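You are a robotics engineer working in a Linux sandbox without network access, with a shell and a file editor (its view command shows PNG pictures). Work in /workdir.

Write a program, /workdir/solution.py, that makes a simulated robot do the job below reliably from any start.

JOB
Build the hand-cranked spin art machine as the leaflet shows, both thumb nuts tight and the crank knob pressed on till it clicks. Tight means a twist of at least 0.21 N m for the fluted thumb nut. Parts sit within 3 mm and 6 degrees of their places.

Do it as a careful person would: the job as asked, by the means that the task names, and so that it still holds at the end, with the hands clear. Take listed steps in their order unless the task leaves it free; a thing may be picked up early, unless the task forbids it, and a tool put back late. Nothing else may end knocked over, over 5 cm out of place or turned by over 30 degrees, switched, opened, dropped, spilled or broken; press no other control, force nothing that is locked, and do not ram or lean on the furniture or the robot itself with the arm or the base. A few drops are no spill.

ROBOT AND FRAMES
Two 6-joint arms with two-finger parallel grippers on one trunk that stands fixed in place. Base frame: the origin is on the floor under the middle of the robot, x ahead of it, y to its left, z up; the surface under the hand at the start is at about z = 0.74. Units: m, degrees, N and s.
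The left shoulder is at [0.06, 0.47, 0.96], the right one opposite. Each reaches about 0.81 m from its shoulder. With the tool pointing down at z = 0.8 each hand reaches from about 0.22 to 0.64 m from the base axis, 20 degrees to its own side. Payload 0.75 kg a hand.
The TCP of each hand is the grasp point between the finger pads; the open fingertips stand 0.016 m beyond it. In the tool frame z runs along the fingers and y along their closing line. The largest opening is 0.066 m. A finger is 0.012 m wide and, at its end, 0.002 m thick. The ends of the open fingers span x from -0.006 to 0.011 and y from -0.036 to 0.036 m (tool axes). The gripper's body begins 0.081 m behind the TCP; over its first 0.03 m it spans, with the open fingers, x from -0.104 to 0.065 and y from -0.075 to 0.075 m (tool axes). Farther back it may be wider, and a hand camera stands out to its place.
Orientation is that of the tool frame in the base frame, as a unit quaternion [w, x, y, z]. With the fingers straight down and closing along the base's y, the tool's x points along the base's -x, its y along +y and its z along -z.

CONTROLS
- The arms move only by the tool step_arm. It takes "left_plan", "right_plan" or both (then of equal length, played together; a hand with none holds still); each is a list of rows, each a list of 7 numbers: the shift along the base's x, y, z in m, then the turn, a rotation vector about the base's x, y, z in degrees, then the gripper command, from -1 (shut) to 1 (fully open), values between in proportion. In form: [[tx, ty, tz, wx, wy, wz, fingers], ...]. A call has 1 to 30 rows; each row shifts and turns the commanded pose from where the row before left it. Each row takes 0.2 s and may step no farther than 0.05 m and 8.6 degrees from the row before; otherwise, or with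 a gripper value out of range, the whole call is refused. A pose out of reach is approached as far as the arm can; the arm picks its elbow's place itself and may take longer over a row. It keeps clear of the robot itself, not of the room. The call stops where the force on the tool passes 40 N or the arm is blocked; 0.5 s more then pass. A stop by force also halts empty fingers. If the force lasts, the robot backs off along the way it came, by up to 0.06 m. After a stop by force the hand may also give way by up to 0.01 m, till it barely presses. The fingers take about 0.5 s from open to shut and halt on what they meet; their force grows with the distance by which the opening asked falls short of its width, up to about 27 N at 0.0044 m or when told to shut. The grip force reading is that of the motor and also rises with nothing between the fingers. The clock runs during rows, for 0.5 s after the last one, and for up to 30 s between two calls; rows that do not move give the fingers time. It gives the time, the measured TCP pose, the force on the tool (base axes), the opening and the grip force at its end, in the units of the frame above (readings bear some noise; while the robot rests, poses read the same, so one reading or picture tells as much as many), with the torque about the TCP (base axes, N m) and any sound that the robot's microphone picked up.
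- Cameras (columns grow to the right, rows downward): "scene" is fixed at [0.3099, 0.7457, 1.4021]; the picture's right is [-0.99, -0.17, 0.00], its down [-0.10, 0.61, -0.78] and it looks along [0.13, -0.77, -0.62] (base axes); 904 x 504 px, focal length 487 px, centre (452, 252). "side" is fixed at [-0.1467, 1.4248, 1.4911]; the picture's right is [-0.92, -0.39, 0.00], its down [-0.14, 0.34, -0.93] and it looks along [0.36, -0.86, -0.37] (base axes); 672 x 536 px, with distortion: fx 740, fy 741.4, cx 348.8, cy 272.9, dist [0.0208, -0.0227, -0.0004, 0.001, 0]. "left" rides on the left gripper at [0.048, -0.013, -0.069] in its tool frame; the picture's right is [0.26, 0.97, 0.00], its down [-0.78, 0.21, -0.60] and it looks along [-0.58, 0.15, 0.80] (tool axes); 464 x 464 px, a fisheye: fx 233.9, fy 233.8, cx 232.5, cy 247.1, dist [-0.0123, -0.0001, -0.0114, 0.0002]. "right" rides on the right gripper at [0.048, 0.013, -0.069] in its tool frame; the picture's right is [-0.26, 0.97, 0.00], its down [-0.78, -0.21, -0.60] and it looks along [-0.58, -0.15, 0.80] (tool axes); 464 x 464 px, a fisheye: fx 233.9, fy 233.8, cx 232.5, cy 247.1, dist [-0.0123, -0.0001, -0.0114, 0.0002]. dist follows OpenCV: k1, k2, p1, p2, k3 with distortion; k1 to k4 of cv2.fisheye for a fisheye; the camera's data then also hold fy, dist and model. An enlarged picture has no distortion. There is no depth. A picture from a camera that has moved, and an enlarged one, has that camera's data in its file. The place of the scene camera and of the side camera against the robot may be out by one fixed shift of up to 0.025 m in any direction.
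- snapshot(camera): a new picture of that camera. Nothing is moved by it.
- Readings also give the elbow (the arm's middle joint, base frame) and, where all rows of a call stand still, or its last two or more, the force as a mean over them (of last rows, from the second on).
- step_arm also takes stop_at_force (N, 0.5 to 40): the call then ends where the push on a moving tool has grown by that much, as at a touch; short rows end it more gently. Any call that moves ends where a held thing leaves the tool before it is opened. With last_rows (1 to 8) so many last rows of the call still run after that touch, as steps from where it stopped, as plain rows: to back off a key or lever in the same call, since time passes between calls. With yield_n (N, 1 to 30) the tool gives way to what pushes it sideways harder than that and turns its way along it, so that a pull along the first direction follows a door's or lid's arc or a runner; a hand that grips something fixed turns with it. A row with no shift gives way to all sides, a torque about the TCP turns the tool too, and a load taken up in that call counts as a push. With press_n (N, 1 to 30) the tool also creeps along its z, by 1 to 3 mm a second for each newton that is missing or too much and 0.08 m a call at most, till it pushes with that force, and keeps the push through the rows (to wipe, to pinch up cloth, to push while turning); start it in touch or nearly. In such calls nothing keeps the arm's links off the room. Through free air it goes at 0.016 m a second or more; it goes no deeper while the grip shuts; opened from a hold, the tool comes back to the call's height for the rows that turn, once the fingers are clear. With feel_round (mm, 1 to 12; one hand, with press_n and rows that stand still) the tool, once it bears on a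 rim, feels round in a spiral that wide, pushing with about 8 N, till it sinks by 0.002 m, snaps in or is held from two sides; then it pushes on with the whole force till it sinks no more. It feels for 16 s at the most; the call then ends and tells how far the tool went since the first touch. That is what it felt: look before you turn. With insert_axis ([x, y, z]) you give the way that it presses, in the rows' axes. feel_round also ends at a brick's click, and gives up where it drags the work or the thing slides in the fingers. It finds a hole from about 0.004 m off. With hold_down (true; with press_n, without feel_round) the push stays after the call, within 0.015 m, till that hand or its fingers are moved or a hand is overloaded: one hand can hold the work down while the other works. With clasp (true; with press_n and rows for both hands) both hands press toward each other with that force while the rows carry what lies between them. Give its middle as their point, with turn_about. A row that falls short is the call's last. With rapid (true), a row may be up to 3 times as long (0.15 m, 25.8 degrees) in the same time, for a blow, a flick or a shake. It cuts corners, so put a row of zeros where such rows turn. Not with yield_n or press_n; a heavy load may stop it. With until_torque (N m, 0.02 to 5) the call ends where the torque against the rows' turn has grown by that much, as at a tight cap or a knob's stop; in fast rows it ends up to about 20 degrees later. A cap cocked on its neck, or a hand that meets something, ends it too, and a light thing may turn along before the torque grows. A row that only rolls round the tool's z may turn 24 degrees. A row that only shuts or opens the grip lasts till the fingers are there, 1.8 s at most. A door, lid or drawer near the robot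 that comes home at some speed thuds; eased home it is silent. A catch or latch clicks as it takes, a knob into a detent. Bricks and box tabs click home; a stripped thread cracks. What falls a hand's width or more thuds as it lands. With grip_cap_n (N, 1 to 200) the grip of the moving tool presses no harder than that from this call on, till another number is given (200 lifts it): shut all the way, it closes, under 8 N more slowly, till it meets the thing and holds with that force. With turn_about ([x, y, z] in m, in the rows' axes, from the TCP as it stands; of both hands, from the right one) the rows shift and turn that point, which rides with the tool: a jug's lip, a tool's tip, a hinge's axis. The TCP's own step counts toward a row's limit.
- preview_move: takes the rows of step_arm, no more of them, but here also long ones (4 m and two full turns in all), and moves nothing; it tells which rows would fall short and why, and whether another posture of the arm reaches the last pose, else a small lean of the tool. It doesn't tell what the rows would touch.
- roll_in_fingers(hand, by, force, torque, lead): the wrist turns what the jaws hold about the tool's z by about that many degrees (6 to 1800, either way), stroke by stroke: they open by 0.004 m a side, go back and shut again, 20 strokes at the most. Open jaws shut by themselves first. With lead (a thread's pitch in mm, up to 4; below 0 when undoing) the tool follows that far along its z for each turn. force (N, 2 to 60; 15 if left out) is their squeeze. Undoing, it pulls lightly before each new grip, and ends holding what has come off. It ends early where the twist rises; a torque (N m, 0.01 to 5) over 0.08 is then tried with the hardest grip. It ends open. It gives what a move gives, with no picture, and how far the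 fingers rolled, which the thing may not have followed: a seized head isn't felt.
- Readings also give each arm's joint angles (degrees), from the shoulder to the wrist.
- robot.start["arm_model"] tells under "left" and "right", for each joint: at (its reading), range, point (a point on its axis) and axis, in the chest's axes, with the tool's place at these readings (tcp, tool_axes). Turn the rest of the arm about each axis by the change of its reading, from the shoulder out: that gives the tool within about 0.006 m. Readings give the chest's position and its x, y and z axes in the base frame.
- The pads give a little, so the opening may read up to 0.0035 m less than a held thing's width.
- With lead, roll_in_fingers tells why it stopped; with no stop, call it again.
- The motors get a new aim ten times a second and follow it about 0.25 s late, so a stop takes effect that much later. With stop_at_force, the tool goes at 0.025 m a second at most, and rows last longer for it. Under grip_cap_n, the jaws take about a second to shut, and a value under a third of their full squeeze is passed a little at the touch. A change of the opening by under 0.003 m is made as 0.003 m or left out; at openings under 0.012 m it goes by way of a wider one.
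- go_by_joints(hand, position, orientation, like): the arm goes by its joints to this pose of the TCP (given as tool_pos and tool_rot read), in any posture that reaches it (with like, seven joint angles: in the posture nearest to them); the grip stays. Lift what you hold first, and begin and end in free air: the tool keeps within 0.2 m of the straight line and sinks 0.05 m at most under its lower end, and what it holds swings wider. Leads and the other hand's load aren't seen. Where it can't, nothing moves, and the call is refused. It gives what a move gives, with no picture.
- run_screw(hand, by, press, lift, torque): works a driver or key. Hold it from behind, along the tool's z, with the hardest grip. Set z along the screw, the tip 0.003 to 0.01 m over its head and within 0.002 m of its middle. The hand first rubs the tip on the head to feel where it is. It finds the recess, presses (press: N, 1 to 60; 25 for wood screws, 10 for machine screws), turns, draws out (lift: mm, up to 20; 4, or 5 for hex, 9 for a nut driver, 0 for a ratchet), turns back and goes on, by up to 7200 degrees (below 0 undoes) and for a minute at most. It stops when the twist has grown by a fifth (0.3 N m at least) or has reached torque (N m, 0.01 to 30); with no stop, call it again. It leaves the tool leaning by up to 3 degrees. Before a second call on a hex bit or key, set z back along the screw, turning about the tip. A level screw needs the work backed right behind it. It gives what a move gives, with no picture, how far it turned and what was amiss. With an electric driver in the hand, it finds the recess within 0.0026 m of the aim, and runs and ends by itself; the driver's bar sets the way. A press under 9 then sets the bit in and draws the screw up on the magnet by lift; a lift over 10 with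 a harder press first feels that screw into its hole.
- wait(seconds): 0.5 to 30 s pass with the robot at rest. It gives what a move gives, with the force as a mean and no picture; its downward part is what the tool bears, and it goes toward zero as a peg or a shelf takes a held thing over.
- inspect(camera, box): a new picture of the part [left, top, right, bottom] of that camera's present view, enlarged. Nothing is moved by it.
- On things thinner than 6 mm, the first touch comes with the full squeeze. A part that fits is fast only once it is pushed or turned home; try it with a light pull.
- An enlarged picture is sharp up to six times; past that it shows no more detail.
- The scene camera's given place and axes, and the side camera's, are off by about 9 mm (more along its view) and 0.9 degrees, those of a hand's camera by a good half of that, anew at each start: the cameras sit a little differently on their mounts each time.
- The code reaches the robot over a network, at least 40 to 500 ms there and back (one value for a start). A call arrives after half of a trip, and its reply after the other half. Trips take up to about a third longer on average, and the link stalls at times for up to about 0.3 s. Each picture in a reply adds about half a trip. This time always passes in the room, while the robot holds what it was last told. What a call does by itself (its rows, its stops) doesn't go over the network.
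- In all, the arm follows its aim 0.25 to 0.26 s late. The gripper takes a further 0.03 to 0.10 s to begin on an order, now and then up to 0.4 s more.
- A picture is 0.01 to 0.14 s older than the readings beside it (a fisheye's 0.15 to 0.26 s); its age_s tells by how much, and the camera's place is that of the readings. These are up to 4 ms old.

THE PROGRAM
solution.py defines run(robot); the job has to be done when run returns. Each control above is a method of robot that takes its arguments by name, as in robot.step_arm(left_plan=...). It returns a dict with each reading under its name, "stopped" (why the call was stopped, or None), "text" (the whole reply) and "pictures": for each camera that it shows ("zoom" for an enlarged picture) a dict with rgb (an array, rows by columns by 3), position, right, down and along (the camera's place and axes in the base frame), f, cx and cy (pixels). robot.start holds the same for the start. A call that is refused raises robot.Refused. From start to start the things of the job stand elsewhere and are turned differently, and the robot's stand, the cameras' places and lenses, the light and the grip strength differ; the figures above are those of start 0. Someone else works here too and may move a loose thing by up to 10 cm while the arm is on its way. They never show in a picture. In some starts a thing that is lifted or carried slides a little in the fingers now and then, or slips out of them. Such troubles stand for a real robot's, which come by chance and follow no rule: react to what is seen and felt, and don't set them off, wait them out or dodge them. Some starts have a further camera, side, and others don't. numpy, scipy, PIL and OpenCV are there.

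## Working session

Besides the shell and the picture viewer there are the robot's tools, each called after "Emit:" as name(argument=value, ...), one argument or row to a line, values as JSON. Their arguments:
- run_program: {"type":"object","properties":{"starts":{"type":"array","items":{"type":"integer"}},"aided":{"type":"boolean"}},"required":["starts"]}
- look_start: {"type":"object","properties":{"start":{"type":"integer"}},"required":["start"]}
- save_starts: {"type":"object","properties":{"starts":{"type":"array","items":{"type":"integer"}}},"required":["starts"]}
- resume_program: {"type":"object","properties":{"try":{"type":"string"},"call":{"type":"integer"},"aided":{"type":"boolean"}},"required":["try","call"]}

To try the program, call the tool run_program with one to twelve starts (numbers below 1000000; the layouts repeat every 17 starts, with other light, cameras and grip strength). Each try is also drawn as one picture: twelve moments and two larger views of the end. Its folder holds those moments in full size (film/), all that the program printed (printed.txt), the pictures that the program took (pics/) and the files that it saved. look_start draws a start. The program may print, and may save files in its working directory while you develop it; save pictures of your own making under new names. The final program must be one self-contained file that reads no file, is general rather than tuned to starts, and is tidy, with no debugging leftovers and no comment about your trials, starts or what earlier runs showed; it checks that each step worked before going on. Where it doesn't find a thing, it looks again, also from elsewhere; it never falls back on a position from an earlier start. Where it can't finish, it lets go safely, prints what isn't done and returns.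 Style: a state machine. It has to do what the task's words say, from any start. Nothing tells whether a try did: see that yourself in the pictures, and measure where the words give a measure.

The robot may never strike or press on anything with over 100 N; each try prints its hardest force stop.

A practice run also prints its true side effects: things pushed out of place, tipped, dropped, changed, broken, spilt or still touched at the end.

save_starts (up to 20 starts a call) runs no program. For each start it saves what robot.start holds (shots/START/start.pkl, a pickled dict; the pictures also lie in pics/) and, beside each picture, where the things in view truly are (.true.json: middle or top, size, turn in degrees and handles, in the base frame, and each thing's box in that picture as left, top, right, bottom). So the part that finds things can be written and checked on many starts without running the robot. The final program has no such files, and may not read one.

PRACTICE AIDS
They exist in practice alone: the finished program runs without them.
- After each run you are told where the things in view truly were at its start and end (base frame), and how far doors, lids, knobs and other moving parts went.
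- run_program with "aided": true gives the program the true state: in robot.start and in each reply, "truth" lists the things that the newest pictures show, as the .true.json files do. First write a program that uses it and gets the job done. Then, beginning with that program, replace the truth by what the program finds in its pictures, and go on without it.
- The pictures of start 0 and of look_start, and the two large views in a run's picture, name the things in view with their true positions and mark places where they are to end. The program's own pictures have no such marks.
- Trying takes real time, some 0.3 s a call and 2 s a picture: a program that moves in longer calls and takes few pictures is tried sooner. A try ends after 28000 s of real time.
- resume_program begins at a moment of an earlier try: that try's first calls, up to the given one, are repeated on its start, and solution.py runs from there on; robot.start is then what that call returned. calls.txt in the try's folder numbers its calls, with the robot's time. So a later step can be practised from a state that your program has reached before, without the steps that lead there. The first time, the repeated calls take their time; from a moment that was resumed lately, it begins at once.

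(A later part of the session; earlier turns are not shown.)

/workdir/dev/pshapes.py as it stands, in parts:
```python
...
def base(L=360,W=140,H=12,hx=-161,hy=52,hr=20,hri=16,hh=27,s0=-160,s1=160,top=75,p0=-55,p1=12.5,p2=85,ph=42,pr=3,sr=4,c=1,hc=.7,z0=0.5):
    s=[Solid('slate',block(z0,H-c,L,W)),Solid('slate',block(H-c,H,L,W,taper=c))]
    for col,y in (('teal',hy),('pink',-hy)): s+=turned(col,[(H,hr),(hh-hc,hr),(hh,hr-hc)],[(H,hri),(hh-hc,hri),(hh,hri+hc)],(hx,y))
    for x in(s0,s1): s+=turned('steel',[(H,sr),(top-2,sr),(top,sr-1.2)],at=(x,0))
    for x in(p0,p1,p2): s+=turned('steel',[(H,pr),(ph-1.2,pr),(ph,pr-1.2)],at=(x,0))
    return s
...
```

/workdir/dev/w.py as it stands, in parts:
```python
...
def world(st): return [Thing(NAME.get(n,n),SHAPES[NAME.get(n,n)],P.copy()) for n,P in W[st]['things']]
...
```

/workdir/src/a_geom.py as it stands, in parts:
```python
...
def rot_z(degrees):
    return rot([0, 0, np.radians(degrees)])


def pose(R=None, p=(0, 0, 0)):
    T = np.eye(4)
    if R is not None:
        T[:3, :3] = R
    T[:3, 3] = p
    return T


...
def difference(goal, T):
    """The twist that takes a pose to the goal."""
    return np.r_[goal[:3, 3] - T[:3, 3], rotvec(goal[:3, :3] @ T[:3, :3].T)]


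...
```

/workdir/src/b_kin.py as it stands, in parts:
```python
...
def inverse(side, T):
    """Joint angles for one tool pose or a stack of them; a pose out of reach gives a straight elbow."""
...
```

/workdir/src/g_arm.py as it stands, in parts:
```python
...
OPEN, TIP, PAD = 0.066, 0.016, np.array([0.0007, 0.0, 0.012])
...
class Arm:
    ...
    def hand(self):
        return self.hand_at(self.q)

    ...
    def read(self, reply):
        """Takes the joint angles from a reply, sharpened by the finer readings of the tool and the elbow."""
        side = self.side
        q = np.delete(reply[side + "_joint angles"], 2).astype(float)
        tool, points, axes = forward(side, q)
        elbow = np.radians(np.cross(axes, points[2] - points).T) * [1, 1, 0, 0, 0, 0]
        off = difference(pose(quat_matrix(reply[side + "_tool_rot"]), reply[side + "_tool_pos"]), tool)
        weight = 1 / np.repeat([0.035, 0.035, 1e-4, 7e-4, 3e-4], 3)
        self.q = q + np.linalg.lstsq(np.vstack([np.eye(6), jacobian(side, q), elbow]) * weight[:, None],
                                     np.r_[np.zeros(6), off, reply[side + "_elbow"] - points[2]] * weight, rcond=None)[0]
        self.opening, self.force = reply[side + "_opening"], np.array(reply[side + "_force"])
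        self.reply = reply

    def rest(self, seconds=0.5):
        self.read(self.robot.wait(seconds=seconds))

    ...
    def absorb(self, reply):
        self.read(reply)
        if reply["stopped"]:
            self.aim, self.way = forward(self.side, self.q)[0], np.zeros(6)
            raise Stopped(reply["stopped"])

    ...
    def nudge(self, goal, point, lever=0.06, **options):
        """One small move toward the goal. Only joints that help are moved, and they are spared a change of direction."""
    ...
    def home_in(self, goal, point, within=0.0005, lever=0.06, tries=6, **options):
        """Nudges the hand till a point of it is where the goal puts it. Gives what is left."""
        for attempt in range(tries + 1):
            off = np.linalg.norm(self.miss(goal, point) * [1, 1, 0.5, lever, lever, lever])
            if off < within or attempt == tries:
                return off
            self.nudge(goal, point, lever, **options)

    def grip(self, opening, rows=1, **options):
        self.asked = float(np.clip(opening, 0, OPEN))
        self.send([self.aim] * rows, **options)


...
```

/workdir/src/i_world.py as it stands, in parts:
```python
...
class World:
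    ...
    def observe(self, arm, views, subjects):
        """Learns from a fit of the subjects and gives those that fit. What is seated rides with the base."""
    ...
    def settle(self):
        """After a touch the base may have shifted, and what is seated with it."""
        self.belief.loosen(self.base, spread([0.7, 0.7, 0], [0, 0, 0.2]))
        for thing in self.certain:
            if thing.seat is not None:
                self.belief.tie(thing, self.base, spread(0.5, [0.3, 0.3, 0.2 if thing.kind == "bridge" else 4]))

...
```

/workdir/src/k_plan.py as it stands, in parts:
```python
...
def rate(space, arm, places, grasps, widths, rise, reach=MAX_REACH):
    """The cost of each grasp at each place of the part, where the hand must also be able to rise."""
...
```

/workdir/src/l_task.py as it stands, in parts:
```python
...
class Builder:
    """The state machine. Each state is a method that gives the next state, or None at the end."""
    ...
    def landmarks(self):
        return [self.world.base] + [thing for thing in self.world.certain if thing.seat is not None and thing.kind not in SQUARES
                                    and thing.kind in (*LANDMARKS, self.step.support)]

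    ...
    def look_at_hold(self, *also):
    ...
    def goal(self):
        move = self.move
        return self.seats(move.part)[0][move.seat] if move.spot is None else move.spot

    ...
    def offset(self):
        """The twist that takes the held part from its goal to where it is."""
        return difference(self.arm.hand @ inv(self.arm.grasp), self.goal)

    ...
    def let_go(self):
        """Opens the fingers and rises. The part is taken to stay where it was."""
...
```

```bash
cd /workdir; cat src/d_parts.py src/k_plan.py
```

```text
from c_solids import *


# ---------------------------------------------------------------- the kit's parts and the hand (mm)

PLATE_TOP, PIN_TOP, STUD_TOP, HOLDER_TOP = 16, 50, 75, 30.3
SPINDLE_X, MIDDLE_X, CRANK_X, STUD_X, HOLDER_Y = -56, 12, 85, 158, 50
BUSH_FOOT, GEAR_FOOT, BRIDGE_FOOT, BRIDGE_TOP = 17, 25, 57, 65
CRANK_THROW, KNOB_TOP = 38, 35.4


def teeth(colour, count, z0, z1, root, tip):
    corners = [(r, side * width / 2, z) for r, width in ((root - 0.6, 5.4), (tip, 1.2)) for side in (-1, 1)
               for z in (z0 + 2, z1 - 2)] + [(r, 0, z) for r in (root - 0.6, tip) for z in (z0, z1)]
    return [Solid(colour, Hull(np.array(corners) @ rot_z(360 * k / count).T)) for k in range(count)]


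def square_end(colour, z0, z1):
    return [Solid(colour, block(z0, z1 - 1.6, 11, 11)), Solid(colour, block(z1 - 1.6, z1, 11, 11, taper=1.6))]


def spacer(colour, radius, height, bore):
    return turned(colour, [(0, radius - 0.5), (0.5, radius), (height - 0.5, radius), (height, radius - 0.5)],
                  [(0, bore + 1), (1, bore), (height - 1, bore), (height, bore + 1)])


def base_solids():
    solids = [Solid("slate", block(3, PLATE_TOP - 0.7, 360, 143.6)),
              Solid("slate", block(PLATE_TOP - 0.7, PLATE_TOP, 360, 143.6, taper=0.7))]
    for colour, y in (("teal", HOLDER_Y), ("pink", -HOLDER_Y)):
        solids += turned(colour, [(PLATE_TOP, 20.5), (HOLDER_TOP - 0.9, 20.5), (HOLDER_TOP, 19.6)],
                         [(PLATE_TOP, 15.6), (HOLDER_TOP - 0.9, 15.6), (HOLDER_TOP, 16.5)], (-STUD_X, y))
    for x in (-STUD_X, STUD_X):
        solids += turned("steel", [(PLATE_TOP, 4), (STUD_TOP - 1.5, 4), (STUD_TOP, 2.8)], at=(x, 0))
    for x in (SPINDLE_X, MIDDLE_X, CRANK_X):
        solids += turned("steel", [(PLATE_TOP, 3), (PIN_TOP - 1.3, 3), (PIN_TOP, 1.7)], at=(x, 0))
    return solids


def bridge_solids():
    holes = [Cone(0, 8, r, at=(x, 0)) for x, r in ((-STUD_X, 4.7), (STUD_X, 4.7), (SPINDLE_X, 8.7), (CRANK_X, 8.7))]
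    boss = turned("white", [(8, 14), (18.5, 14), (20, 12.5)], [(8, 8.7), (20, 8.7)], (SPINDLE_X, 0))
    return [Solid("white", block(0, 8, 352.4, 45.2), *holes), *boss]


def nut_solids():
    lobe = [(x, side * y, z) for x, y, z in ((12, 5, 6), (12, 5, 19.8), (15.4, 1.8, 7.3), (15.4, 1.8, 18.5),
                                             (14.2, 1.8, 6), (14.2, 1.8, 19.8)) for side in (-1, 1)]
    return [Solid("black", Cone(0, 6, 8.9), Cone(0, 6, 4)), Solid("black", Cone(6, 19.8, 13.5), Cone(6, 19.8, 6)),
            Solid("brass", Cone(6, 19.8, 6), Cone(6, 19.8, 3.9)),
            *[Solid("black", Hull(np.array(lobe) @ rot_z(45 * k).T)) for k in range(8)]]


def bottle_solids(colour):
    return turned(colour, [(0, 14), (1, 14.9), (56, 14.9), (64, 9.2)]) + \
        turned("white", [(64, 9.4), (74, 9.4), (74, 4), (88, 2.5)])


def cradle_solids():
    solids = [Solid("purple", Cone(0, 13, 17)), Solid("purple", block(13, 17, 109.8, 57.4))]
    for end in (-1, 1):
        solids.append(Solid("purple", block(17, 24, 3.6, 57.4, (end * 53.1, 0))))
        solids += [Solid("purple", block(17, 24, 33, 2.4, (end * 34.8, side * 27.5))) for side in (-1, 1)]
    return solids


def crank_arm_solids():
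    return [Solid("orange", Cone(0, 13.6, 13.85), block(0, 13.6, 11.7, 11.7)),
            Solid("orange", block(0, 9.7, CRANK_THROW - 7, 17.6, (CRANK_THROW / 2 + 3.5, 0))),
            Solid("orange", Cone(0, 9.7, 8.8, at=(CRANK_THROW, 0))),
            *turned("steel", [(9.7, 3.95), (26.8, 3.95), (27.8, 3)], at=(CRANK_THROW, 0))]


def finger_solids(side):
    knuckle = [(12.65, 3.8, -20), (12.85, 17.75, -20), (-16.6, 3.35, -20), (-17, 14, -20)]
    tip = [(x, y, 16) for x in (5.7, -4.3) for y in (0, 1.65)]
    upper = [(17, 4, -38), (16.5, 24, -36), (-30, 6.5, -54), (-29, 26, -54), (-20, 6, -72), (-20, 26, -72),
             (15, 7, -72), (15, 26, -72)]
    bulge = [(x, y, z) for x, z, inner in ((15, -36, 4), (21, -39, 4.5), (24.5, -44, 5), (24.5, -52, 6), (17, -59, 7))
             for y in (inner, 26)]
    mirror = np.array([1, side, 1])
    return [Solid("black", Hull((tip + knuckle) * mirror)), Solid(None, Hull((knuckle + upper) * mirror)),
            Solid(None, Hull(bulge * mirror))]


SHAPES = {name: Shape(solids) for name, solids in {
    "base": base_solids(),
    "bush": spacer("brass", 9.95, 8, 3.4),
    "pillar": spacer("steel", 9, 41, 4.35),
    "crank gear": turned("orange", [(0, 51.9), (8, 51.9), (8, 10.85), (30.8, 10.85), (30.8, 7.9), (41.5, 7.9)])
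    + [Solid(None, Cone(41.5, 54, 7.7))] + teeth("orange", 44, 0, 8, 51.9, 57.5),
    "double gear": turned("green", [(9, 46.95), (17, 46.95), (17, 10.9), (31, 10.9)], [(9, 3.2), (31, 3.2)])
    + [Solid(None, Cone(0, 9, 20))] + teeth("green", 40, 9, 17, 46.95, 52.5),
    "spindle gear": turned("yellow", [(0, 12.8), (9, 12.8), (9, 14.4), (17, 14.4), (17, 10.95), (30.7, 10.95),
                                      (30.7, 7.95), (57.3, 7.95)])
    + [Solid(None, Cone(57.3, 70, 7.7))] + teeth("yellow", 14, 9, 17, 14.4, 20.1),
    "bridge": bridge_solids(),
    "nut": nut_solids(),
    "teal bottle": bottle_solids("teal"),
    "pink bottle": bottle_solids("pink"),
    "bowl": turned("blue", [(0, 81.9), (51, 81.9), (52, 80.9)], [(0, 14.6), (6.5, 14.6), (6.5, 78.3), (52, 78.3)])
    + turned("blue", [(6.5, 18.2), (11.7, 18.2)], [(6.5, 14.6), (11.7, 14.6)]),
    "cradle": cradle_solids(),
    "canvas": [Solid("white", block(0, 15.3, 99.7, 49.6)), Solid("white", block(15.3, 16, 99.7, 49.6, taper=0.7))],
    "ring": turned("red", [(0, 86.7), (12.5, 86.7), (16, 82.8)], [(0, 83), (8.4, 83), (8.4, 67), (16, 67)]),
    "crank arm": crank_arm_solids(),
    "knob": turned("black", [(0, 10.8), (18, 10.8), (26.6, 12.4), (31, 12), (KNOB_TOP, 6.7)], [(0, 4), (18, 4)]),
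    "leaflet": [Solid("paper", Hull([(x, 0.5 * up + 0.87 * back, 4 + 0.87 * up - 0.5 * back)
                                     for x in (-210, 210) for up in (0, 297) for back in (0, 3)]))],
}.items()}
SQUARES = {"crank gear": Shape(square_end("orange", 41.5, 54)), "spindle gear": Shape(square_end("yellow", 57.3, 70))}
UNDER_SQUARES = {kind: Shape([solid for solid in SHAPES[kind].solids if solid.colour]) for kind in SQUARES}
FINGERS = {side: Shape(finger_solids(side)) for side in (-1, 1)}
PALM = Shape([Solid(None, block(-125, -70, 50, 150, (-5, 0)))])
from j_space import *


# ---------------------------------------------------------------- choosing grasps and places

ROLL_AXIS = -Arm.FINGER_FRAME[0, 3]
ANY_WAY, LENGTHWISE = range(0, 360, 15), (0, 180)
LEANS = (0, 4, 8, 14, 20, 24, 28, 31, 35, 40, 45, 55, 65, 75, 90, 105, 120)
HOVER, TIGHT = 0.05, 6.0
# Where a part may be held (mm): x and the height of the finger tips, its width there, the headings, a cost.
HOLDS = {"bush": [(0, 1.5, 19.9, ANY_WAY, 0)],
         "pillar": [(0, 22, 18, ANY_WAY, 0)],
         "crank gear": [(0, 13, 21.7, ANY_WAY, 0)],
         "double gear": [(0, 19.5, 21.8, ANY_WAY, 0)],
         "spindle gear": [(0, 19.5, 21.9, ANY_WAY, 0)],
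         "bridge": [(-3, 1.5, 45.2, LENGTHWISE, 0), (SPINDLE_X, 9.8, 28, ANY_WAY, 1.0)],
         "nut": [(0, 5, 30, ANY_WAY, 0)],
         "teal bottle": [(0, 65, 18.8, ANY_WAY, 0)],
         "pink bottle": [(0, 65, 18.8, ANY_WAY, 0)],
         "bowl": [(0, 7.7, 36.4, ANY_WAY, 0)],
         "cradle": [(0, 9, 57.4, LENGTHWISE, 0)],
         "canvas": [(0, 4, 49.6, LENGTHWISE, 0)],
         "ring": [(76.85, 5, 19.7, ANY_WAY, 0)],
         "crank arm": [(0, 3, 27.7, (-30, -15, 0, 15, 30, 150, 165, 180, 195, 210), 0), (CRANK_THROW, 12, 7.9, ANY_WAY, 2.0)],
         "knob": [(0, 6, 21.6, ANY_WAY, 0)]}
Grasps = collections.namedtuple("Grasps", "taken held width cost")


def opening_for(width):
    return np.minimum(width + 0.014, OPEN)


def some(grasps, chosen):
    return Grasps(*(column[chosen] for column in grasps))


@functools.lru_cache(None)
def grasps_of(kind):
    """Hand poses in a part's frame. A flat-sided part can be taken aslant, and then lines up with the pads."""
    found = []
    for x, height, width, headings, cost in HOLDS[kind]:
        points, tips = hand_points(opening_for(width / 1e3))
        for lean in sorted({*LEANS, *(-lean for lean in LEANS)}):
            slant = np.radians(abs(lean))
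            pad = PAD * (0, 1, 1) + (ROLL_AXIS, 0, 0) if kind == "nut" else PAD
            up = height / 1e3 + 0.004 * np.cos(slant) + 0.005 * np.sin(slant)
            for k, heading in enumerate(headings):
                middle = rot_z(heading) @ (0, x / 1e3, up) if kind == "ring" else np.array([x / 1e3, 0, up])
                grasp = pose(tool_rotation(heading, lean), middle) @ shift(*-pad)
                if k == 0 or kind in OBLONG:
                    free = SHAPES[kind].distance(apply(grasp, points[~tips])).min() > 0.003
                price = cost + min(abs(lean) / 60, 1) ** 2 + min(abs(lean) / 38, 1.3) ** 4 * (kind != "knob") \
                    + min(abs(lean) * 0.3, 4) * (kind == "nut")
                if kind == "bridge":
                    price += abs(x * np.sin(np.radians(heading))) / 30
                for cant in (0, -4, 4, -8, 8)[:free * (5 if kind in ("cradle", "canvas") else 1)]:
                    taken = pose(rot([np.radians(cant), 0, 0]), middle + abs(cant) * 2e-4 * UP) @ shift(*-middle) @ grasp
                    found.append((taken, grasp, width / 1e3, price + abs(cant) / 4))
    return Grasps(*(np.array(column) for column in zip(*found)))


def strain(arm, hands, reach=MAX_REACH):
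    """A cost for each hand pose: infinite where the arm can't take it, large where it is awkward."""
    q, out = arm.joints_for(hands), arm.reach(hands)
    length = np.linalg.norm(out, axis=1)
    possible = ((q > JOINT_LOW) & (q < JOINT_HIGH)).all(1) & (length < reach) \
        & (np.linalg.norm(out[:, :2], axis=1) > 0.14) & (hands[:, 2, 2] < -0.4)
    cost = 1 + hands[:, 2, 2] + 0.3 * np.clip((length - 0.565) / 0.03, 0, 2) ** 3 + 0.1 * (q[:, 5] / 120) ** 2 \
        + 0.3 * (q[:, 3] / 60) ** 2
    return np.where(possible, cost, np.inf)


def rate(space, arm, places, grasps, widths, rise, reach=MAX_REACH):
    """The cost of each grasp at each place of the part, where the hand must also be able to rise."""
    hands = (np.array(places)[:, None] @ grasps).reshape(-1, 4, 4)
    widths = np.tile(widths, len(places))
    cost = strain(arm, hands, reach) + strain(arm, raised(hands, rise), FULL_REACH)
    for width in np.unique(widths):
        rows = np.flatnonzero(np.isfinite(cost) & (widths == width))
        _, first, same = np.unique(np.rint(hands[rows, :3].reshape(-1, 12) * 2e3), axis=0, return_index=True, return_inverse=True)
        if len(rows):
            cost[rows] += space.crowding(hands[rows[first]], opening_for(width))[same.ravel()]
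    return cost.reshape(len(places), len(grasps))


# One arm takes a part with one grasp and brings it to one of its seats, or else to a spot on the table.
Move = collections.namedtuple("Move", "cost arm part grasp seat spot")
NO_MOVE = Move(np.inf, *[None] * 5)


def cheapest_move(moves):
    return min([NO_MOVE, *moves], key=lambda move: move.cost)


class Planner:
    """Finds the cheapest move of a part toward its seats, over which it must be able to rise so far."""

    DETOUR = 2.0

    def __init__(self, world, part, seats=(), seat_costs=0.0, rise=HOVER, ignored=None):
        self.world, self.part, self.grasps = world, part, grasps_of(part.kind)
        self.space, self.arms = Space(world, part, ignored), list(world.arms.values())
        self.puts = {arm: 1.5 * rate(self.space, arm, seats, self.grasps.held, self.grasps.width, rise)
                     + np.reshape(seat_costs, (-1, 1)) for arm in self.arms if len(seats)}

    def taking(self, arm, places, extra, count):
        """For places where the part rests alike: the cost of each grasp on top of its extra, for so many cheap ones."""
        price = np.where(np.abs((places[0] @ self.grasps.held)[:, 2, 1]) < 0.3, self.grasps.cost + extra, np.inf)
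        chosen, cost = cheapest(price, count), np.full((len(places), len(price)), np.inf)
        grasps = some(self.grasps, chosen)
        cost[:, chosen] = rate(self.space, arm, places, grasps.taken, grasps.width, HOVER, FULL_REACH) + price[chosen]
        return cost

    def picks(self):
        costs = {}
        for arm in self.arms:
            turn = np.abs(arm.joints_for(raised(self.part.pose @ self.grasps.taken, HOVER)) - arm.q).max(1)
            costs[arm] = self.taking(arm, [self.part.pose], np.minimum(turn / 100, 0.4), len(turn))[0]
        return {arm: cost for arm, cost in costs.items() if np.isfinite(cost).any()}

    def best(self):
        moves = []
        for arm, cost in self.picks.items():
            total = cost + self.puts[arm]
            seat, g = np.unravel_index(np.argmin(total), total.shape)
            moves.append(Move(total[seat, g], arm, self.part, some(self.grasps, g), seat, None))
        if self.picks and cheapest_move(moves).cost > min(puts.min() for puts in self.puts.values()) + self.DETOUR + 0.5:
            for spots in self.spots():
                onward = np.min([self.taking(arm, spots, self.puts[arm].min(0), 150).min(1) for arm in self.arms], 0)
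                moves += self.detours(spots, onward)
        return cheapest_move(moves)

    def aside(self, point):
        """The cheapest move that takes the part well away from a point, to where it is easily had."""
        moves = []
        for spots in self.spots(point):
            moves += self.detours(spots, np.min([self.taking(arm, spots, 0, 50).min(1) for arm in self.arms], 0))
        return cheapest_move(moves)

    def detours(self, spots, onward):
        """For each arm the best move to one of the spots, with the cost of the way onward from there."""
        spots, onward = spots[cheapest(onward, 60)], onward[cheapest(onward, 60)]
        for arm, cost in self.picks.items() if len(spots) else ():
            grasps = some(self.grasps, cheapest(cost))
            total = cost[cheapest(cost)] + rate(self.space, arm, spots, grasps.held, grasps.width, HOVER) + onward[:, None]
            spot, g = np.unravel_index(np.argmin(total), total.shape)
            yield Move(total[spot, g] + self.DETOUR, arm, self.part, some(grasps, g), None, spots[spot])

    def spots(self, shunned=(9, 9)):
        """Poses of the part on the table, clear of all else and near to both arms: upright, then lying as it does."""
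        part, base = self.part, self.world.base.pose[:2, 3]
        grid = np.mgrid[-0.17:0.26:0.03, -0.45:0.46:0.03].reshape(2, -1).T + base
        grid = grid[np.linalg.norm(grid - shunned[:2], axis=1) > 0.15 + part.shape.radius]
        outline = part.shape.points[::len(part.shape.points) // 150 + 1]
        lying = pose(part.pose[:3, :3], (0, 0, -(part.shape.points @ part.pose[2, :3]).min()))
        for rest, count in ((np.eye(4), 400 if part.kind in OBLONG else 50), (lying, 1000))[:2 if tilt(lying) > 20 else 1]:
            spots = np.array([pose(rot_z(angle), (*place, TABLE_Z)) @ rest for place in grid
                              for angle in (ANY_WAY if count > 50 else (0,))])
            shadows = shift(z=TABLE_Z + 0.023) @ np.diag([1, 1, 0, 1]) @ spots
            nearest = (spots[:, 0, :3] @ outline.T).min(1) + spots[:, 0, 3]
            spots = spots[(self.space.intrusion(shadows, outline, WIDE).max(1) < 0) & (nearest > max(base[0] - 0.2, 0.22))]
            far = np.max([np.linalg.norm(spots[:, :2, 3] - shoulder(side)[:2], axis=1) for side in SIDES], 0)
            if len(spots):
                yield spots[np.argsort(far + np.random.default_rng(len(spots)).uniform(0, 0.15, len(spots)))[:count]]


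def cheapest(costs, count=100):
    return np.isfinite(costs) & (costs <= np.sort(costs)[:count][-1])


def plan(world, parts, seats, seat_costs, rise):
    """The best next move toward seating one of the parts. That may be to take a neighbour out of the way."""
    best = cheapest_move(Planner(world, part, seats, seat_costs, rise).best() for part in parts)
    for part in parts if best.cost > TIGHT else ():
        for other in world.certain:
            gap = np.linalg.norm(other.middle - part.middle) - other.shape.radius - part.shape.radius
            if other is not part and other.kind in KIT and other.seat is None and gap < 0.08:
                cost = Planner(world, part, seats, seat_costs, rise, other).best().cost
                if cost + Planner.DETOUR < best.cost:
                    aside = Planner(world, other).aside(part.middle)
                    best = cheapest_move([best, aside._replace(cost=aside.cost + cost)])
    return best


def towing(world, bridge):
    """For a bridge out of reach: an arm, a pose with the shut fingers in the crank's hole, and how far to pull."""
    space = Space(world, bridge)
    outline = bridge.shape.points * (1, 1, 0) + 0.007 * UP
    pulls = np.arange(0.01, 0.15, 0.01)
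    free = space.intrusion(np.array([bridge.pose @ shift(x=pull) for pull in pulls]), outline[outline[:, 0] > 0.17], FAIR).max(1) < 0
    pull = pulls[np.logical_and.accumulate(free)].max(initial=0.03)
    hooks = np.array([pose(tool_rotation(heading, lean), (CRANK_X / 1e3, 0, 0.0025 + lean * 6e-5)) @ shift(-PAD[0], 0, -TIP)
                      for heading in ANY_WAY for lean in range(-32, 33, 4)])
    offers = [(rate(space, arm, [bridge.pose, bridge.pose @ shift(x=pull)], hooks, np.full(len(hooks), -0.014), HOVER).sum(0), arm)
              for arm in world.arms.values()]
    costs, arm = min(offers, key=lambda offer: offer[0].min())
    return (arm, hooks[np.argmin(costs)], pull) if np.isfinite(costs.min()) else None


def pressing(world, knob):
    """An arm and a pose in the knob's frame in which its shut finger tips stand on the knob."""
    space = Space(world, knob)
    touches = np.array([pose(tool_rotation(heading, lean), (0, 0, KNOB_TOP / 1e3 + 0.005 * np.sin(np.radians(abs(lean)))))
                        @ shift(-PAD[0], 0, -TIP) for heading in ANY_WAY for lean in range(-32, 33, 4)])
    offers = [(rate(space, arm, [knob.pose], touches, np.full(len(touches), -0.014), HOVER)[0] + 20 * (1 + touches[:, 2, 2]), arm)
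              for arm in world.arms.values()]
    costs, arm = min(offers, key=lambda offer: offer[0].min())
    if np.isinf(costs.min()):
        raise Setback("the knob can't be reached")
    return arm, touches[np.argmin(costs)]


def viewpoint(space, arm, point, distance, heading, lean=0):
    """The free hand pose nearest to this heading and lean from which the camera looks at the point."""
    ways = np.mgrid[-90:91:15, 0:51:5].reshape(2, -1).T
    behind = unit([-0.08, 0, 1]) * distance + arm.mount[:3, 3]
    hands = np.array([pose(tool_rotation(heading + turn, slant), point) @ shift(*-behind) for turn, slant in ways])
    cost = np.isinf(strain(arm, hands) + space.crowding(hands, OPEN)) * 1e9 + (ways[:, 0] / 2) ** 2 + (ways[:, 1] - lean) ** 2
    return hands[np.argmin(cost)] if cost.min() < 1e9 else None
```

```bash
cd /workdir; cat src/f_belief.py src/i_world.py
```

```text
from e_vision import *


# ---------------------------------------------------------------- one filter over the arms' errors and the things' poses

GOOD_FIT = 0.6


class Belief:
    """A Kalman filter. Each owner keeps its own estimate and takes corrections; the covariance is kept here."""

    def __init__(self):
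        self.covariance, self.slots = np.zeros((0, 0)), {}

    def reset(self, owner, root):
        """Forgets all about an owner's error but its spread."""
        if owner not in self.slots:
            self.slots[owner] = slice(len(self.covariance), len(self.covariance) + len(root))
            self.covariance = np.pad(self.covariance, (0, len(root)))
        self.fade(owner, np.zeros(len(root)), root)

    def fade(self, owner, kept, root):
        slot = self.slots[owner]
        self.covariance[slot] *= kept[:, None]
        self.covariance[:, slot] *= kept
        self.loosen(owner, root)

    def loosen(self, owner, root):
        slot = self.slots[owner]
        self.covariance[slot, slot] += root @ root.T

    def tie(self, thing, parent, root):
        """The thing now sits on the parent, with some play."""
        self.reset(thing, 0 * root)
        lever = np.eye(6)
        lever[:3, 3:] = np.cross(np.eye(3), thing.pose[:3, 3] - parent.pose[:3, 3]).T
        own, other = self.slots[thing], self.slots[parent]
        self.covariance[own] = lever @ self.covariance[other]
        self.covariance[:, own] = self.covariance[:, other] @ lever.T
        self.loosen(thing, root)

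    def predict(self, arm, subjects):
        """How the camera and the subjects move with the errors, and the root of their covariance."""
        eye = arm.camera[:3, 3]
        gain = np.zeros((6 * len(subjects) + 6, len(self.covariance)))
        gain[:6, self.slots[arm]] = arm.sensitivity(eye)
        noise = [np.diag(spread(0.15, 0.05))]
        for k, thing in enumerate(subjects):
            gain[6 * k + 6:6 * k + 12, self.slots[thing]] = np.eye(6)
            blur = 0.002 * np.linalg.norm(thing.middle - eye)
            noise.append(np.repeat([blur, blur / thing.shape.radius], 3))
        return gain, np.linalg.cholesky(gain @ self.covariance @ gain.T + np.diag(np.concatenate(noise) ** 2))

    @staticmethod
    def best_fit(arm, views, subjects, things, root):
        before, fits = [thing.pose for thing in subjects], []
        for start in np.vstack([np.zeros(root.shape[1]), np.random.default_rng(0).normal(0, 0.7, (4, root.shape[1]))]):
            fits.append(Fit(views, arm.camera, subjects, things, root, 6, start, arm.own_things()))
            for thing, at in zip(subjects, before):
                thing.pose = at
            if fits[-1].overall > 0.82 or fits[0].sway < 5:
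                break
        return max(fits, key=lambda fit: fit.overall)

    def observe(self, arm, views, subjects, things, repeats=2):
        """Fits the subjects in an arm's views and learns from those that fit well. Gives these."""
        camera = arm.camera
        gain, root = self.predict(arm, subjects)
        fit = self.best_fit(arm, views, subjects, things, root)
        if repeats and subjects[0].kind == "base" and fit.overall < 0.88:
            freer = np.hstack([root, np.eye(len(root), 6) @ spread(3, 0.8)])
            if self.best_fit(arm, views, subjects, things, freer).overall > max(fit.overall + 0.05, GOOD_FIT):
                self.loosen(arm, np.diag(0.4 * arm.SPREAD))
                return self.observe(arm, views, subjects, things, repeats - 1)
        for thing, support in zip(subjects, fit.support):
            thing.score = support
        good = [thing for thing, count in zip(subjects, fit.count)
                if thing.score > GOOD_FIT + 0.12 * (fit.sway > 12) and count >= 12]
        if len(good) < len(subjects):
            return self.observe(arm, views, good, things, repeats) if good else []
        link = np.linalg.solve(root, gain @ self.covariance).T
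        for owner, slot in self.slots.items():
            owner.correct(link[slot] @ fit.value)
        if repeats and np.linalg.norm(difference(fit.camera, camera)[3:]) > np.radians(1.2):
            return self.observe(arm, views, subjects, things, repeats - 1)
        self.covariance -= link @ (np.eye(len(root)) - fit.covariance) @ link.T
        self.covariance = (self.covariance + self.covariance.T) / 2
        return subjects
from h_find import *


# ---------------------------------------------------------------- what is known of the things on the table

KIT = {**dict.fromkeys(KEY_COLOURS, 1), "bush": 3, "pillar": 2, "nut": 2}
SMALL = ("bush", "pillar", "nut", "knob", "crank arm", "spindle gear")
LOPSIDED = ("bridge", "knob", "crank arm")
DECK = Shape([Solid(None, block(770, 833, 356, 1220))])
LEAFLET_STAND = Shape([Solid(None, block(0, 3, 480, 260, (0, 135)))])
TABLE_LOW, TABLE_HIGH = np.array([-0.25, -0.7]), np.array([0.5, 0.7])


def on_table(thing):
    """How far off a part may be that was found on the table."""
    wide = 3 + 50 * thing.shape.radius
    return spread([wide, wide, 0.3], [0.3, 0.3, {"nut": 15, "spindle gear": 10}.get(thing.kind, 4 if wide > 6 else 8)])


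class World:
    def __init__(self, robot):
        self.belief = Belief()
        self.arms = {side: Arm(robot, side, self.belief) for side in SIDES}
        self.things = [Thing("deck", shift(), DECK)]
        self.base = self.leaflet = None
        self.fallen = set()

    @property
    def certain(self):
        return [thing for thing in self.things if not thing.doubted]

    def scene(self, arm):
        return self.certain + arm.own_things()

    def loose(self, kind):
        return [thing for thing in self.things if thing.kind == kind and thing.seat is None and not thing.doubted]

    def missing(self):
        kinds = [thing.kind for thing in self.certain]
        kinds += [arm.held.kind for arm in self.arms.values() if arm.held]
        return [kind for kind, count in KIT.items() if kinds.count(kind) < count]

    def add(self, thing, root):
        self.things.append(thing)
        self.belief.reset(thing, root)

    def observe(self, arm, views, subjects):
        """Learns from a fit of the subjects and gives those that fit. What is seated rides with the base."""
        seen = self.belief.observe(arm, views, subjects, self.certain) if subjects else []
        for thing in self.things:
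            if thing.seat is not None and thing in seen:
                thing.seat = inv(self.base.pose) @ thing.pose
            elif thing.seat is not None:
                thing.pose = self.base.pose @ thing.seat
        return seen

    def look(self, arm):
        """Takes a picture, learns from the loose things in it and doubts those that it should show but doesn't."""
        view = arm.picture()
        near = [thing for thing in self.certain if thing.seat is None and view.shows(arm.pixels(thing.points)).mean() > 0.25
                and np.linalg.norm(thing.middle - arm.camera[:3, 3]) < 0.38 + thing.shape.radius]
        seen = self.observe(arm, [view], [thing for thing in near if thing is self.base])
        parts = [thing for thing in near if thing.kind in KIT]
        seen += self.observe(arm, [view], parts)
        for thing in parts:
            if thing not in seen:
                again = Thing(thing.kind, thing.pose)
                others = [other for other in self.scene(arm) if other is not thing]
                fit = fit_alone([view], arm.camera, again, others, on_table(thing))
                if fit.count[0] >= 20 and fit.overall > GOOD_FIT + 0.1:
                    thing.pose = again.pose
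                    self.belief.reset(thing, on_table(thing) / 2)
                thing.doubted = fit.count[0] >= 20 and fit.overall < GOOD_FIT - 0.1
        return seen

    def confirm(self, arm, part, points):
        """Takes a close look at these points of a loose part. Tells whether it is there, and learns how it lies."""
        views = [arm.view, arm.close_up(points)]
        others = [thing for thing in self.scene(arm) if thing is not part]
        if part.kind in LOPSIDED:
            about = part.middle if part.kind != "bridge" else part.pose[:3, 3]
            tries = [Thing(part.kind, pose(rot_z(angle), about) @ shift(*-about) @ part.pose) for angle in (0, 180)]
            scores = [fit_alone(views, arm.camera, thing, others, on_table(thing)).overall for thing in tries]
            if scores[1] > max(scores[0] + 0.03, GOOD_FIT):
                part.pose, part.doubted = tries[1].pose, False
                self.belief.reset(part, on_table(part) / 2)
        near, far = Thing(part.kind, part.pose), Thing(part.kind, part.pose)
        stays = fit_alone(views, arm.camera, near, others, on_table(part) / 4).overall
        if fit_alone(views, arm.camera, far, others, on_table(part)).overall > max(stays + 0.05, GOOD_FIT):
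            part.pose, part.doubted = far.pose, False
            self.belief.reset(part, on_table(part) / 2)
        part.doubted = part.doubted or not self.observe(arm, views, [part])
        return not part.doubted

    def find_square(self, arm, gear):
        """Finds how the square end of a gear's shaft is turned. Tells whether that worked."""
        tries = [Thing("square", gear.pose @ pose(rot_z(angle)), SQUARES[gear.kind]) for angle in range(0, 90, 15)]
        view, others = arm.close_up(tries[0].points), [thing for thing in self.scene(arm) if thing is not gear]
        others.append(Thing(gear.kind, gear.pose, UNDER_SQUARES[gear.kind]))
        fit = max((fit_alone([view], arm.camera, thing, others, spread(1, [0.3, 0.3, 6])) for thing in tries),
                  key=lambda fit: fit.overall)
        gear.square, gear.square_score = yaw(inv(gear.pose) @ fit.subjects[0].pose), fit.overall
        return fit.overall > 0.45

    def check_hold(self, arm, views):
        """Measures how the part sits in the fingers. Tells whether that worked."""
        hand, part, things = arm.hand, arm.held, self.scene(arm)
        axes = np.kron(np.eye(2), hand[:3, :3])
        axes[:3, 3:] = np.cross(hand[:3, :3].T, part.pose[:3, 3] - apply(hand, PAD)).T
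        for root in (spread([2, 0.7, 2], [1.5, 3, 2.5]), spread([5, 1, 5], [3, 10, 6])):
            again = Thing(part.kind, part.pose)
            part.score = fit_alone(views, arm.camera, again, [t for t in things if t is not part], axes @ root, 5).overall
            if part.score > GOOD_FIT:
                arm.grasp = inv(again.pose) @ hand
                return True
        return False

    def settle(self):
        """After a touch the base may have shifted, and what is seated with it."""
        self.belief.loosen(self.base, spread([0.7, 0.7, 0], [0, 0, 0.2]))
        for thing in self.certain:
            if thing.seat is not None:
                self.belief.tie(thing, self.base, spread(0.5, [0.3, 0.3, 0.2 if thing.kind == "bridge" else 4]))

    def find_base(self, arm):
        view = arm.picture()
        root = np.hstack([np.vstack([spread(3, 2.5), np.zeros((6, 6))]),
                          np.vstack([np.zeros((6, 6)), spread([6, 6, 0.3], [0.1, 0.1, 3])])])
        for at in Scan(view, arm.camera, self.scene(arm)).bases():
            base = Thing("base", at)
            if Fit([view], arm.camera, [base], self.things + [base], root, 6, riders=arm.own_things()).overall > 0.6:
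                self.base = base
                self.add(base, spread([15, 15, 0.3], [0.1, 0.1, 3]))
                return bool(self.observe(arm, [view], [base]))
        return False

    def find_leaflet(self, arm):
        """The leaflet stands somewhere behind the base. It is in the way, and its drawings are not parts."""
        tries = [Thing("leaflet", pose(rot_z(-90), self.base.pose[:3, 3] + (0.235, y, 0))) for y in np.arange(-0.3, 0.31, 0.06)]
        fits = [fit_alone([arm.view], arm.camera, thing, self.scene(arm), spread([25, 25, 0.5], [0.5, 0.5, 5]), 5)
                for thing in tries]
        best = max(fits, key=lambda fit: fit.overall * (fit.count[0] > 80))
        if best.overall > 0.82 and best.count[0] > 80:
            self.leaflet = best.subjects[0]
            stand = Thing("stand", self.leaflet.pose, LEAFLET_STAND)
            self.things = [thing for thing in self.things if thing.kind not in KIT
                           or LEAFLET_STAND.distance(apply(inv(stand.pose), thing.middle[None]) * [1, 1, 0])[0] > 0]
            self.things += [self.leaflet, stand]

    def discover(self, arm, kinds):
        """Searches the newest picture for parts of these kinds, the large ones first. Gives those found."""
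        if {"nut", "knob", "pillar"} & set(kinds):
            kinds = {"nut", "knob", "pillar", *kinds}
        found, close_ups = [], []
        for small in (False, True):
            group = [kind for kind in KIT if kind in kinds and (kind in SMALL) == small]
            scan = Scan(arm.view, arm.camera, self.scene(arm)) if group else None
            offers = [self.examine(arm, scan, kind, guesses, close_ups)
                      for kind in group for guesses in scan.candidates(kind, kind in self.fallen)]
            for thing in sorted(filter(None, offers), key=lambda thing: -thing.score):
                rivals = [other for other in self.certain if overlapping(thing, other)]
                if all(other.kind in KIT and other.seat is None and other.score < thing.score - 0.1 for other in rivals):
                    self.things = [other for other in self.things if other not in rivals]
                    self.add(thing, on_table(thing))
                    found.append(thing)
        if found:
            self.observe(arm, [arm.view, *close_ups], found)
        missing = self.missing()
        self.things = [thing for thing in self.things if not thing.doubted or thing.kind in missing]
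        return found

    def examine(self, arm, scan, kind, guesses, close_ups):
        """The best of some guesses as a thing, if its edges are where they should be."""
        things, offers = self.scene(arm), []
        for at in guesses:
            thing = Thing(kind, at)
            place = (thing.middle - self.base.pose[:3, 3])[:2]
            if scan.in_sight(thing) < 0.75 or (place < TABLE_LOW).any() or (place > TABLE_HIGH).any():
                continue
            thing.score = fit_alone([arm.view], arm.camera, thing, things, on_table(thing)).overall
            if kind in SMALL and thing.score > 0.5:
                inside = apply(inv(arm.camera), thing.points)
                if not any(view.shows(view.project(inside)).all() for view in close_ups):
                    close_ups.append(arm.close_up(thing.points))
                view = max(close_ups, key=lambda view: view.shows(view.project(inside)).mean())
                thing.score = fit_alone([view], arm.camera, thing, things, on_table(thing) / 2).overall
            if thing.score > 0.82 and scan.stands_out(thing) if KEY_COLOURS[kind] == "white" else thing.score > GOOD_FIT:
                offers.append(thing)
        return max(offers, key=lambda thing: thing.score, default=None)


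def overlapping(a, b):
    if np.linalg.norm(a.middle - b.middle) > a.shape.radius + b.shape.radius:
        return False
    return any(np.mean(one.shape.distance(apply(inv(one.pose), other.points)) < -0.001) > 0.08
               or one.shape.distance(apply(inv(one.pose), other.middle[None]))[0] < -0.001 for one, other in ((a, b), (b, a))) \
        or np.linalg.norm(a.middle - b.middle) < 0.008 + 0.3 * min(a.shape.radius, b.shape.radius) * (a.kind == b.kind)
```

```bash
cd /workdir; python3 - <<'E'
import re
p='src/g_arm.py'; s=open(p).read()
s=s.replace('''    def grip(self, opening, rows=1, **options):''','''    @property
    def rolled(self):
        """How far the hand is turned about its own axis."""
        return -SIDES[self.side] * self.q[5]

    def roll(self, degrees, pace, **options):
        """Turns the hand about its own axis, which takes the last joint alone."""
        count = int(abs(degrees) / pace) + 1
        row = [0.0, 0.0, 0.0, *(self.aim[:3, 2] * degrees / count).tolist(), 2 * self.asked / OPEN - 1]
        self.aim = self.aim @ pose(rot_z(degrees))
        for first in range(0, count, 30):
            self.absorb(self.robot.step_arm(**{self.side + "_plan": [row] * min(30, count - first)}, **options))

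    def grip(self, opening, rows=1, **options):''')
s=s.replace('''self.opening, self.force = reply[side + "_opening"], np.array(reply[side + "_force"])''','''self.opening, self.force, self.moment = (np.array(reply[f"{side}_{name}"]) for name in ("opening", "force", "moment"))''')
open(p,'w').write(s)
p='src/k_plan.py'; s=open(p).read()
s=s.replace('''(kind != "knob") \\
                    + min(abs(lean) * 0.3, 4) * (kind == "nut")''','''(kind != "knob")''')
s=s.replace('''        self.puts = {arm: 1.5 * rate(self.space, arm, seats, self.grasps.held, self.grasps.width, rise)
''','''        unfit = np.where((part.kind == "nut") & (self.grasps.held[:, 2, 2] > -0.999), np.inf, 0)
        self.puts = {arm: 1.5 * rate(self.space, arm, seats, self.grasps.held, self.grasps.width, rise) + unfit
''')
open(p,'w').write(s)
E
cat > dev/x2.py <<'E'
# experiment: own strokes
def _tighten(B):
    arm=B.arm
    def over(level): return pose(rot_z(yaw(arm.hand@inv(arm.grasp))),B.goal[:3,3]+level*UP)@arm.grasp
    def st(tag): log('  ',tag,'roll %.1f aim %.1f'%(arm.rolled,-SIDES[arm.side]*inverse(arm.side,arm.aim)[5]),'off',mm(B.offset[:3]),'F',arm.force,'M',np.round(arm.moment*1e3),'open %.1f'%(arm.opening*1e3),'gf',arm.reply[arm.side+'_grip_force'])
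    for k in range(12):
        arm.nudge(over(max(B.offset[2]-0.0011,0)),inv(arm.grasp)[:3,3],free=False); st('nudged')
        keep=arm.aim
        try:
            arm.roll(157-arm.rolled,8,until_torque=0.1); st('rolled')
        except Stopped as e:
            st('stop'); log(arm.reply['text'][-500:])
            arm.rest(); st('rest')
            for j in range(25):
                arm.roll(2,2); st('creep')
                if abs(arm.moment[2])>0.45: break
            arm.rest(); st('rest')
            v=B.look_at_hold(); B.world.settle(); b=B.world.base.pose; B.world.observe(arm,v,B.landmarks()); log('base moved',tw(difference(B.world.base.pose,b))); st('looked')
            break
        arm.grip(0.044); st('opened')
        arm.roll(-315,23.9); st('back')
        arm.home_in(over(B.offset[2]),inv(arm.grasp)[:3,3],0.001,tries=2)
        arm.grip(0); arm.rest(); 
        v=B.look_at_hold(); B.world.settle(); b=B.world.base.pose; B.world.observe(arm,v,B.landmarks()); log('base moved',tw(difference(B.world.base.pose,b))); st('looked')
    B.let_go()
    return B.check
_tighten.__name__='tighten'
Builder.tighten=_tighten
E
cat > dev/ctl.json <<'E'
{"resume":{"11":["018_start11",410],"5":["018_start5",455],"1":["018_start1",465]},"setbacks":1,"searches":2,"stop":11,"exec":"exec(open('/workdir/dev/x2.py').read(),globals())"}
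E
```

```text
(no output)
```

Emit:
resume_program(
  try="018_start11",
  call=410,
)

```text
start 11: the program ran to its end; ended at 971 s after 257 calls; force stops 0; side effects: none; picture: runs/020_start11/film.png
truly, at the start (base frame, m): spin art base middle [0.384, 0.05, 0.777], turned -90.0 degrees; brass bush middle [0.283, 0.197, 0.744], turned 15.0 degrees; brass bush middle [0.212, 0.079, 0.744], turned -7.0 degrees; brass bush middle [0.272, 0.075, 0.744], turned -125.0 degrees; crank gear middle [0.546, -0.234, 0.767], turned -84.0 degrees; double gear middle [0.397, -0.319, 0.755], turned -89.0 degrees; spindle gear middle [0.482, -0.413, 0.775], turned 108.0 degrees; spacer pillar middle [0.225, 0.022, 0.76], turned 27.0 degrees; spacer pillar middle [0.347, -0.228, 0.76], turned -146.0 degrees; bridge bar middle [0.543, 0.051, 0.75], turned -89.0 degrees; spin paint bottle middle [0.234, -0.479, 0.784], turned -9.0 degrees; spin paint bottle middle [0.563, -0.414, 0.784], turned 140.0 degrees; splash bowl middle [0.327, 0.381, 0.766], turned -87.0 degrees; canvas cradle middle [0.356, -0.505, 0.752], turned 21.0 degrees; mini canvas middle [0.275, -0.339, 0.748], turned 44.0 degrees; guard ring middle [0.558, 0.433, 0.748], turned 66.0 degrees
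truly, at the end (base frame, m): spin art base middle [0.384, 0.05, 0.777], turned -90.0 degrees; brass bush middle [0.384, 0.107, 0.761], turned 132.0 degrees; crank gear middle [0.384, -0.035, 0.792], turned -91.0 degrees; double gear middle [0.384, 0.038, 0.78], turned -38.0 degrees; spindle gear middle [0.384, 0.106, 0.8], turned 94.0 degrees; spacer pillar middle [0.384, 0.208, 0.777], turned 86.0 degrees; spacer pillar middle [0.384, -0.108, 0.777], turned -146.0 degrees; bridge bar middle [0.385, 0.051, 0.808], turned -90.0 degrees; spin paint bottle middle [0.234, -0.479, 0.784], turned -9.0 degrees; spin paint bottle middle [0.563, -0.414, 0.784], turned 140.0 degrees; splash bowl middle [0.327, 0.381, 0.766], turned -87.0 degrees; canvas cradle middle [0.356, -0.505, 0.752], turned 21.0 degrees; mini canvas middle [0.275, -0.339, 0.748], turned 44.0 degrees; guard ring middle [0.558, 0.433, 0.748], turned 66.0 degrees; crank arm middle [0.54, 0.272, 0.754], turned -10.0 degrees; fluted thumb nut middle [0.384, 0.208, 0.816], turned -78.0 degrees
```

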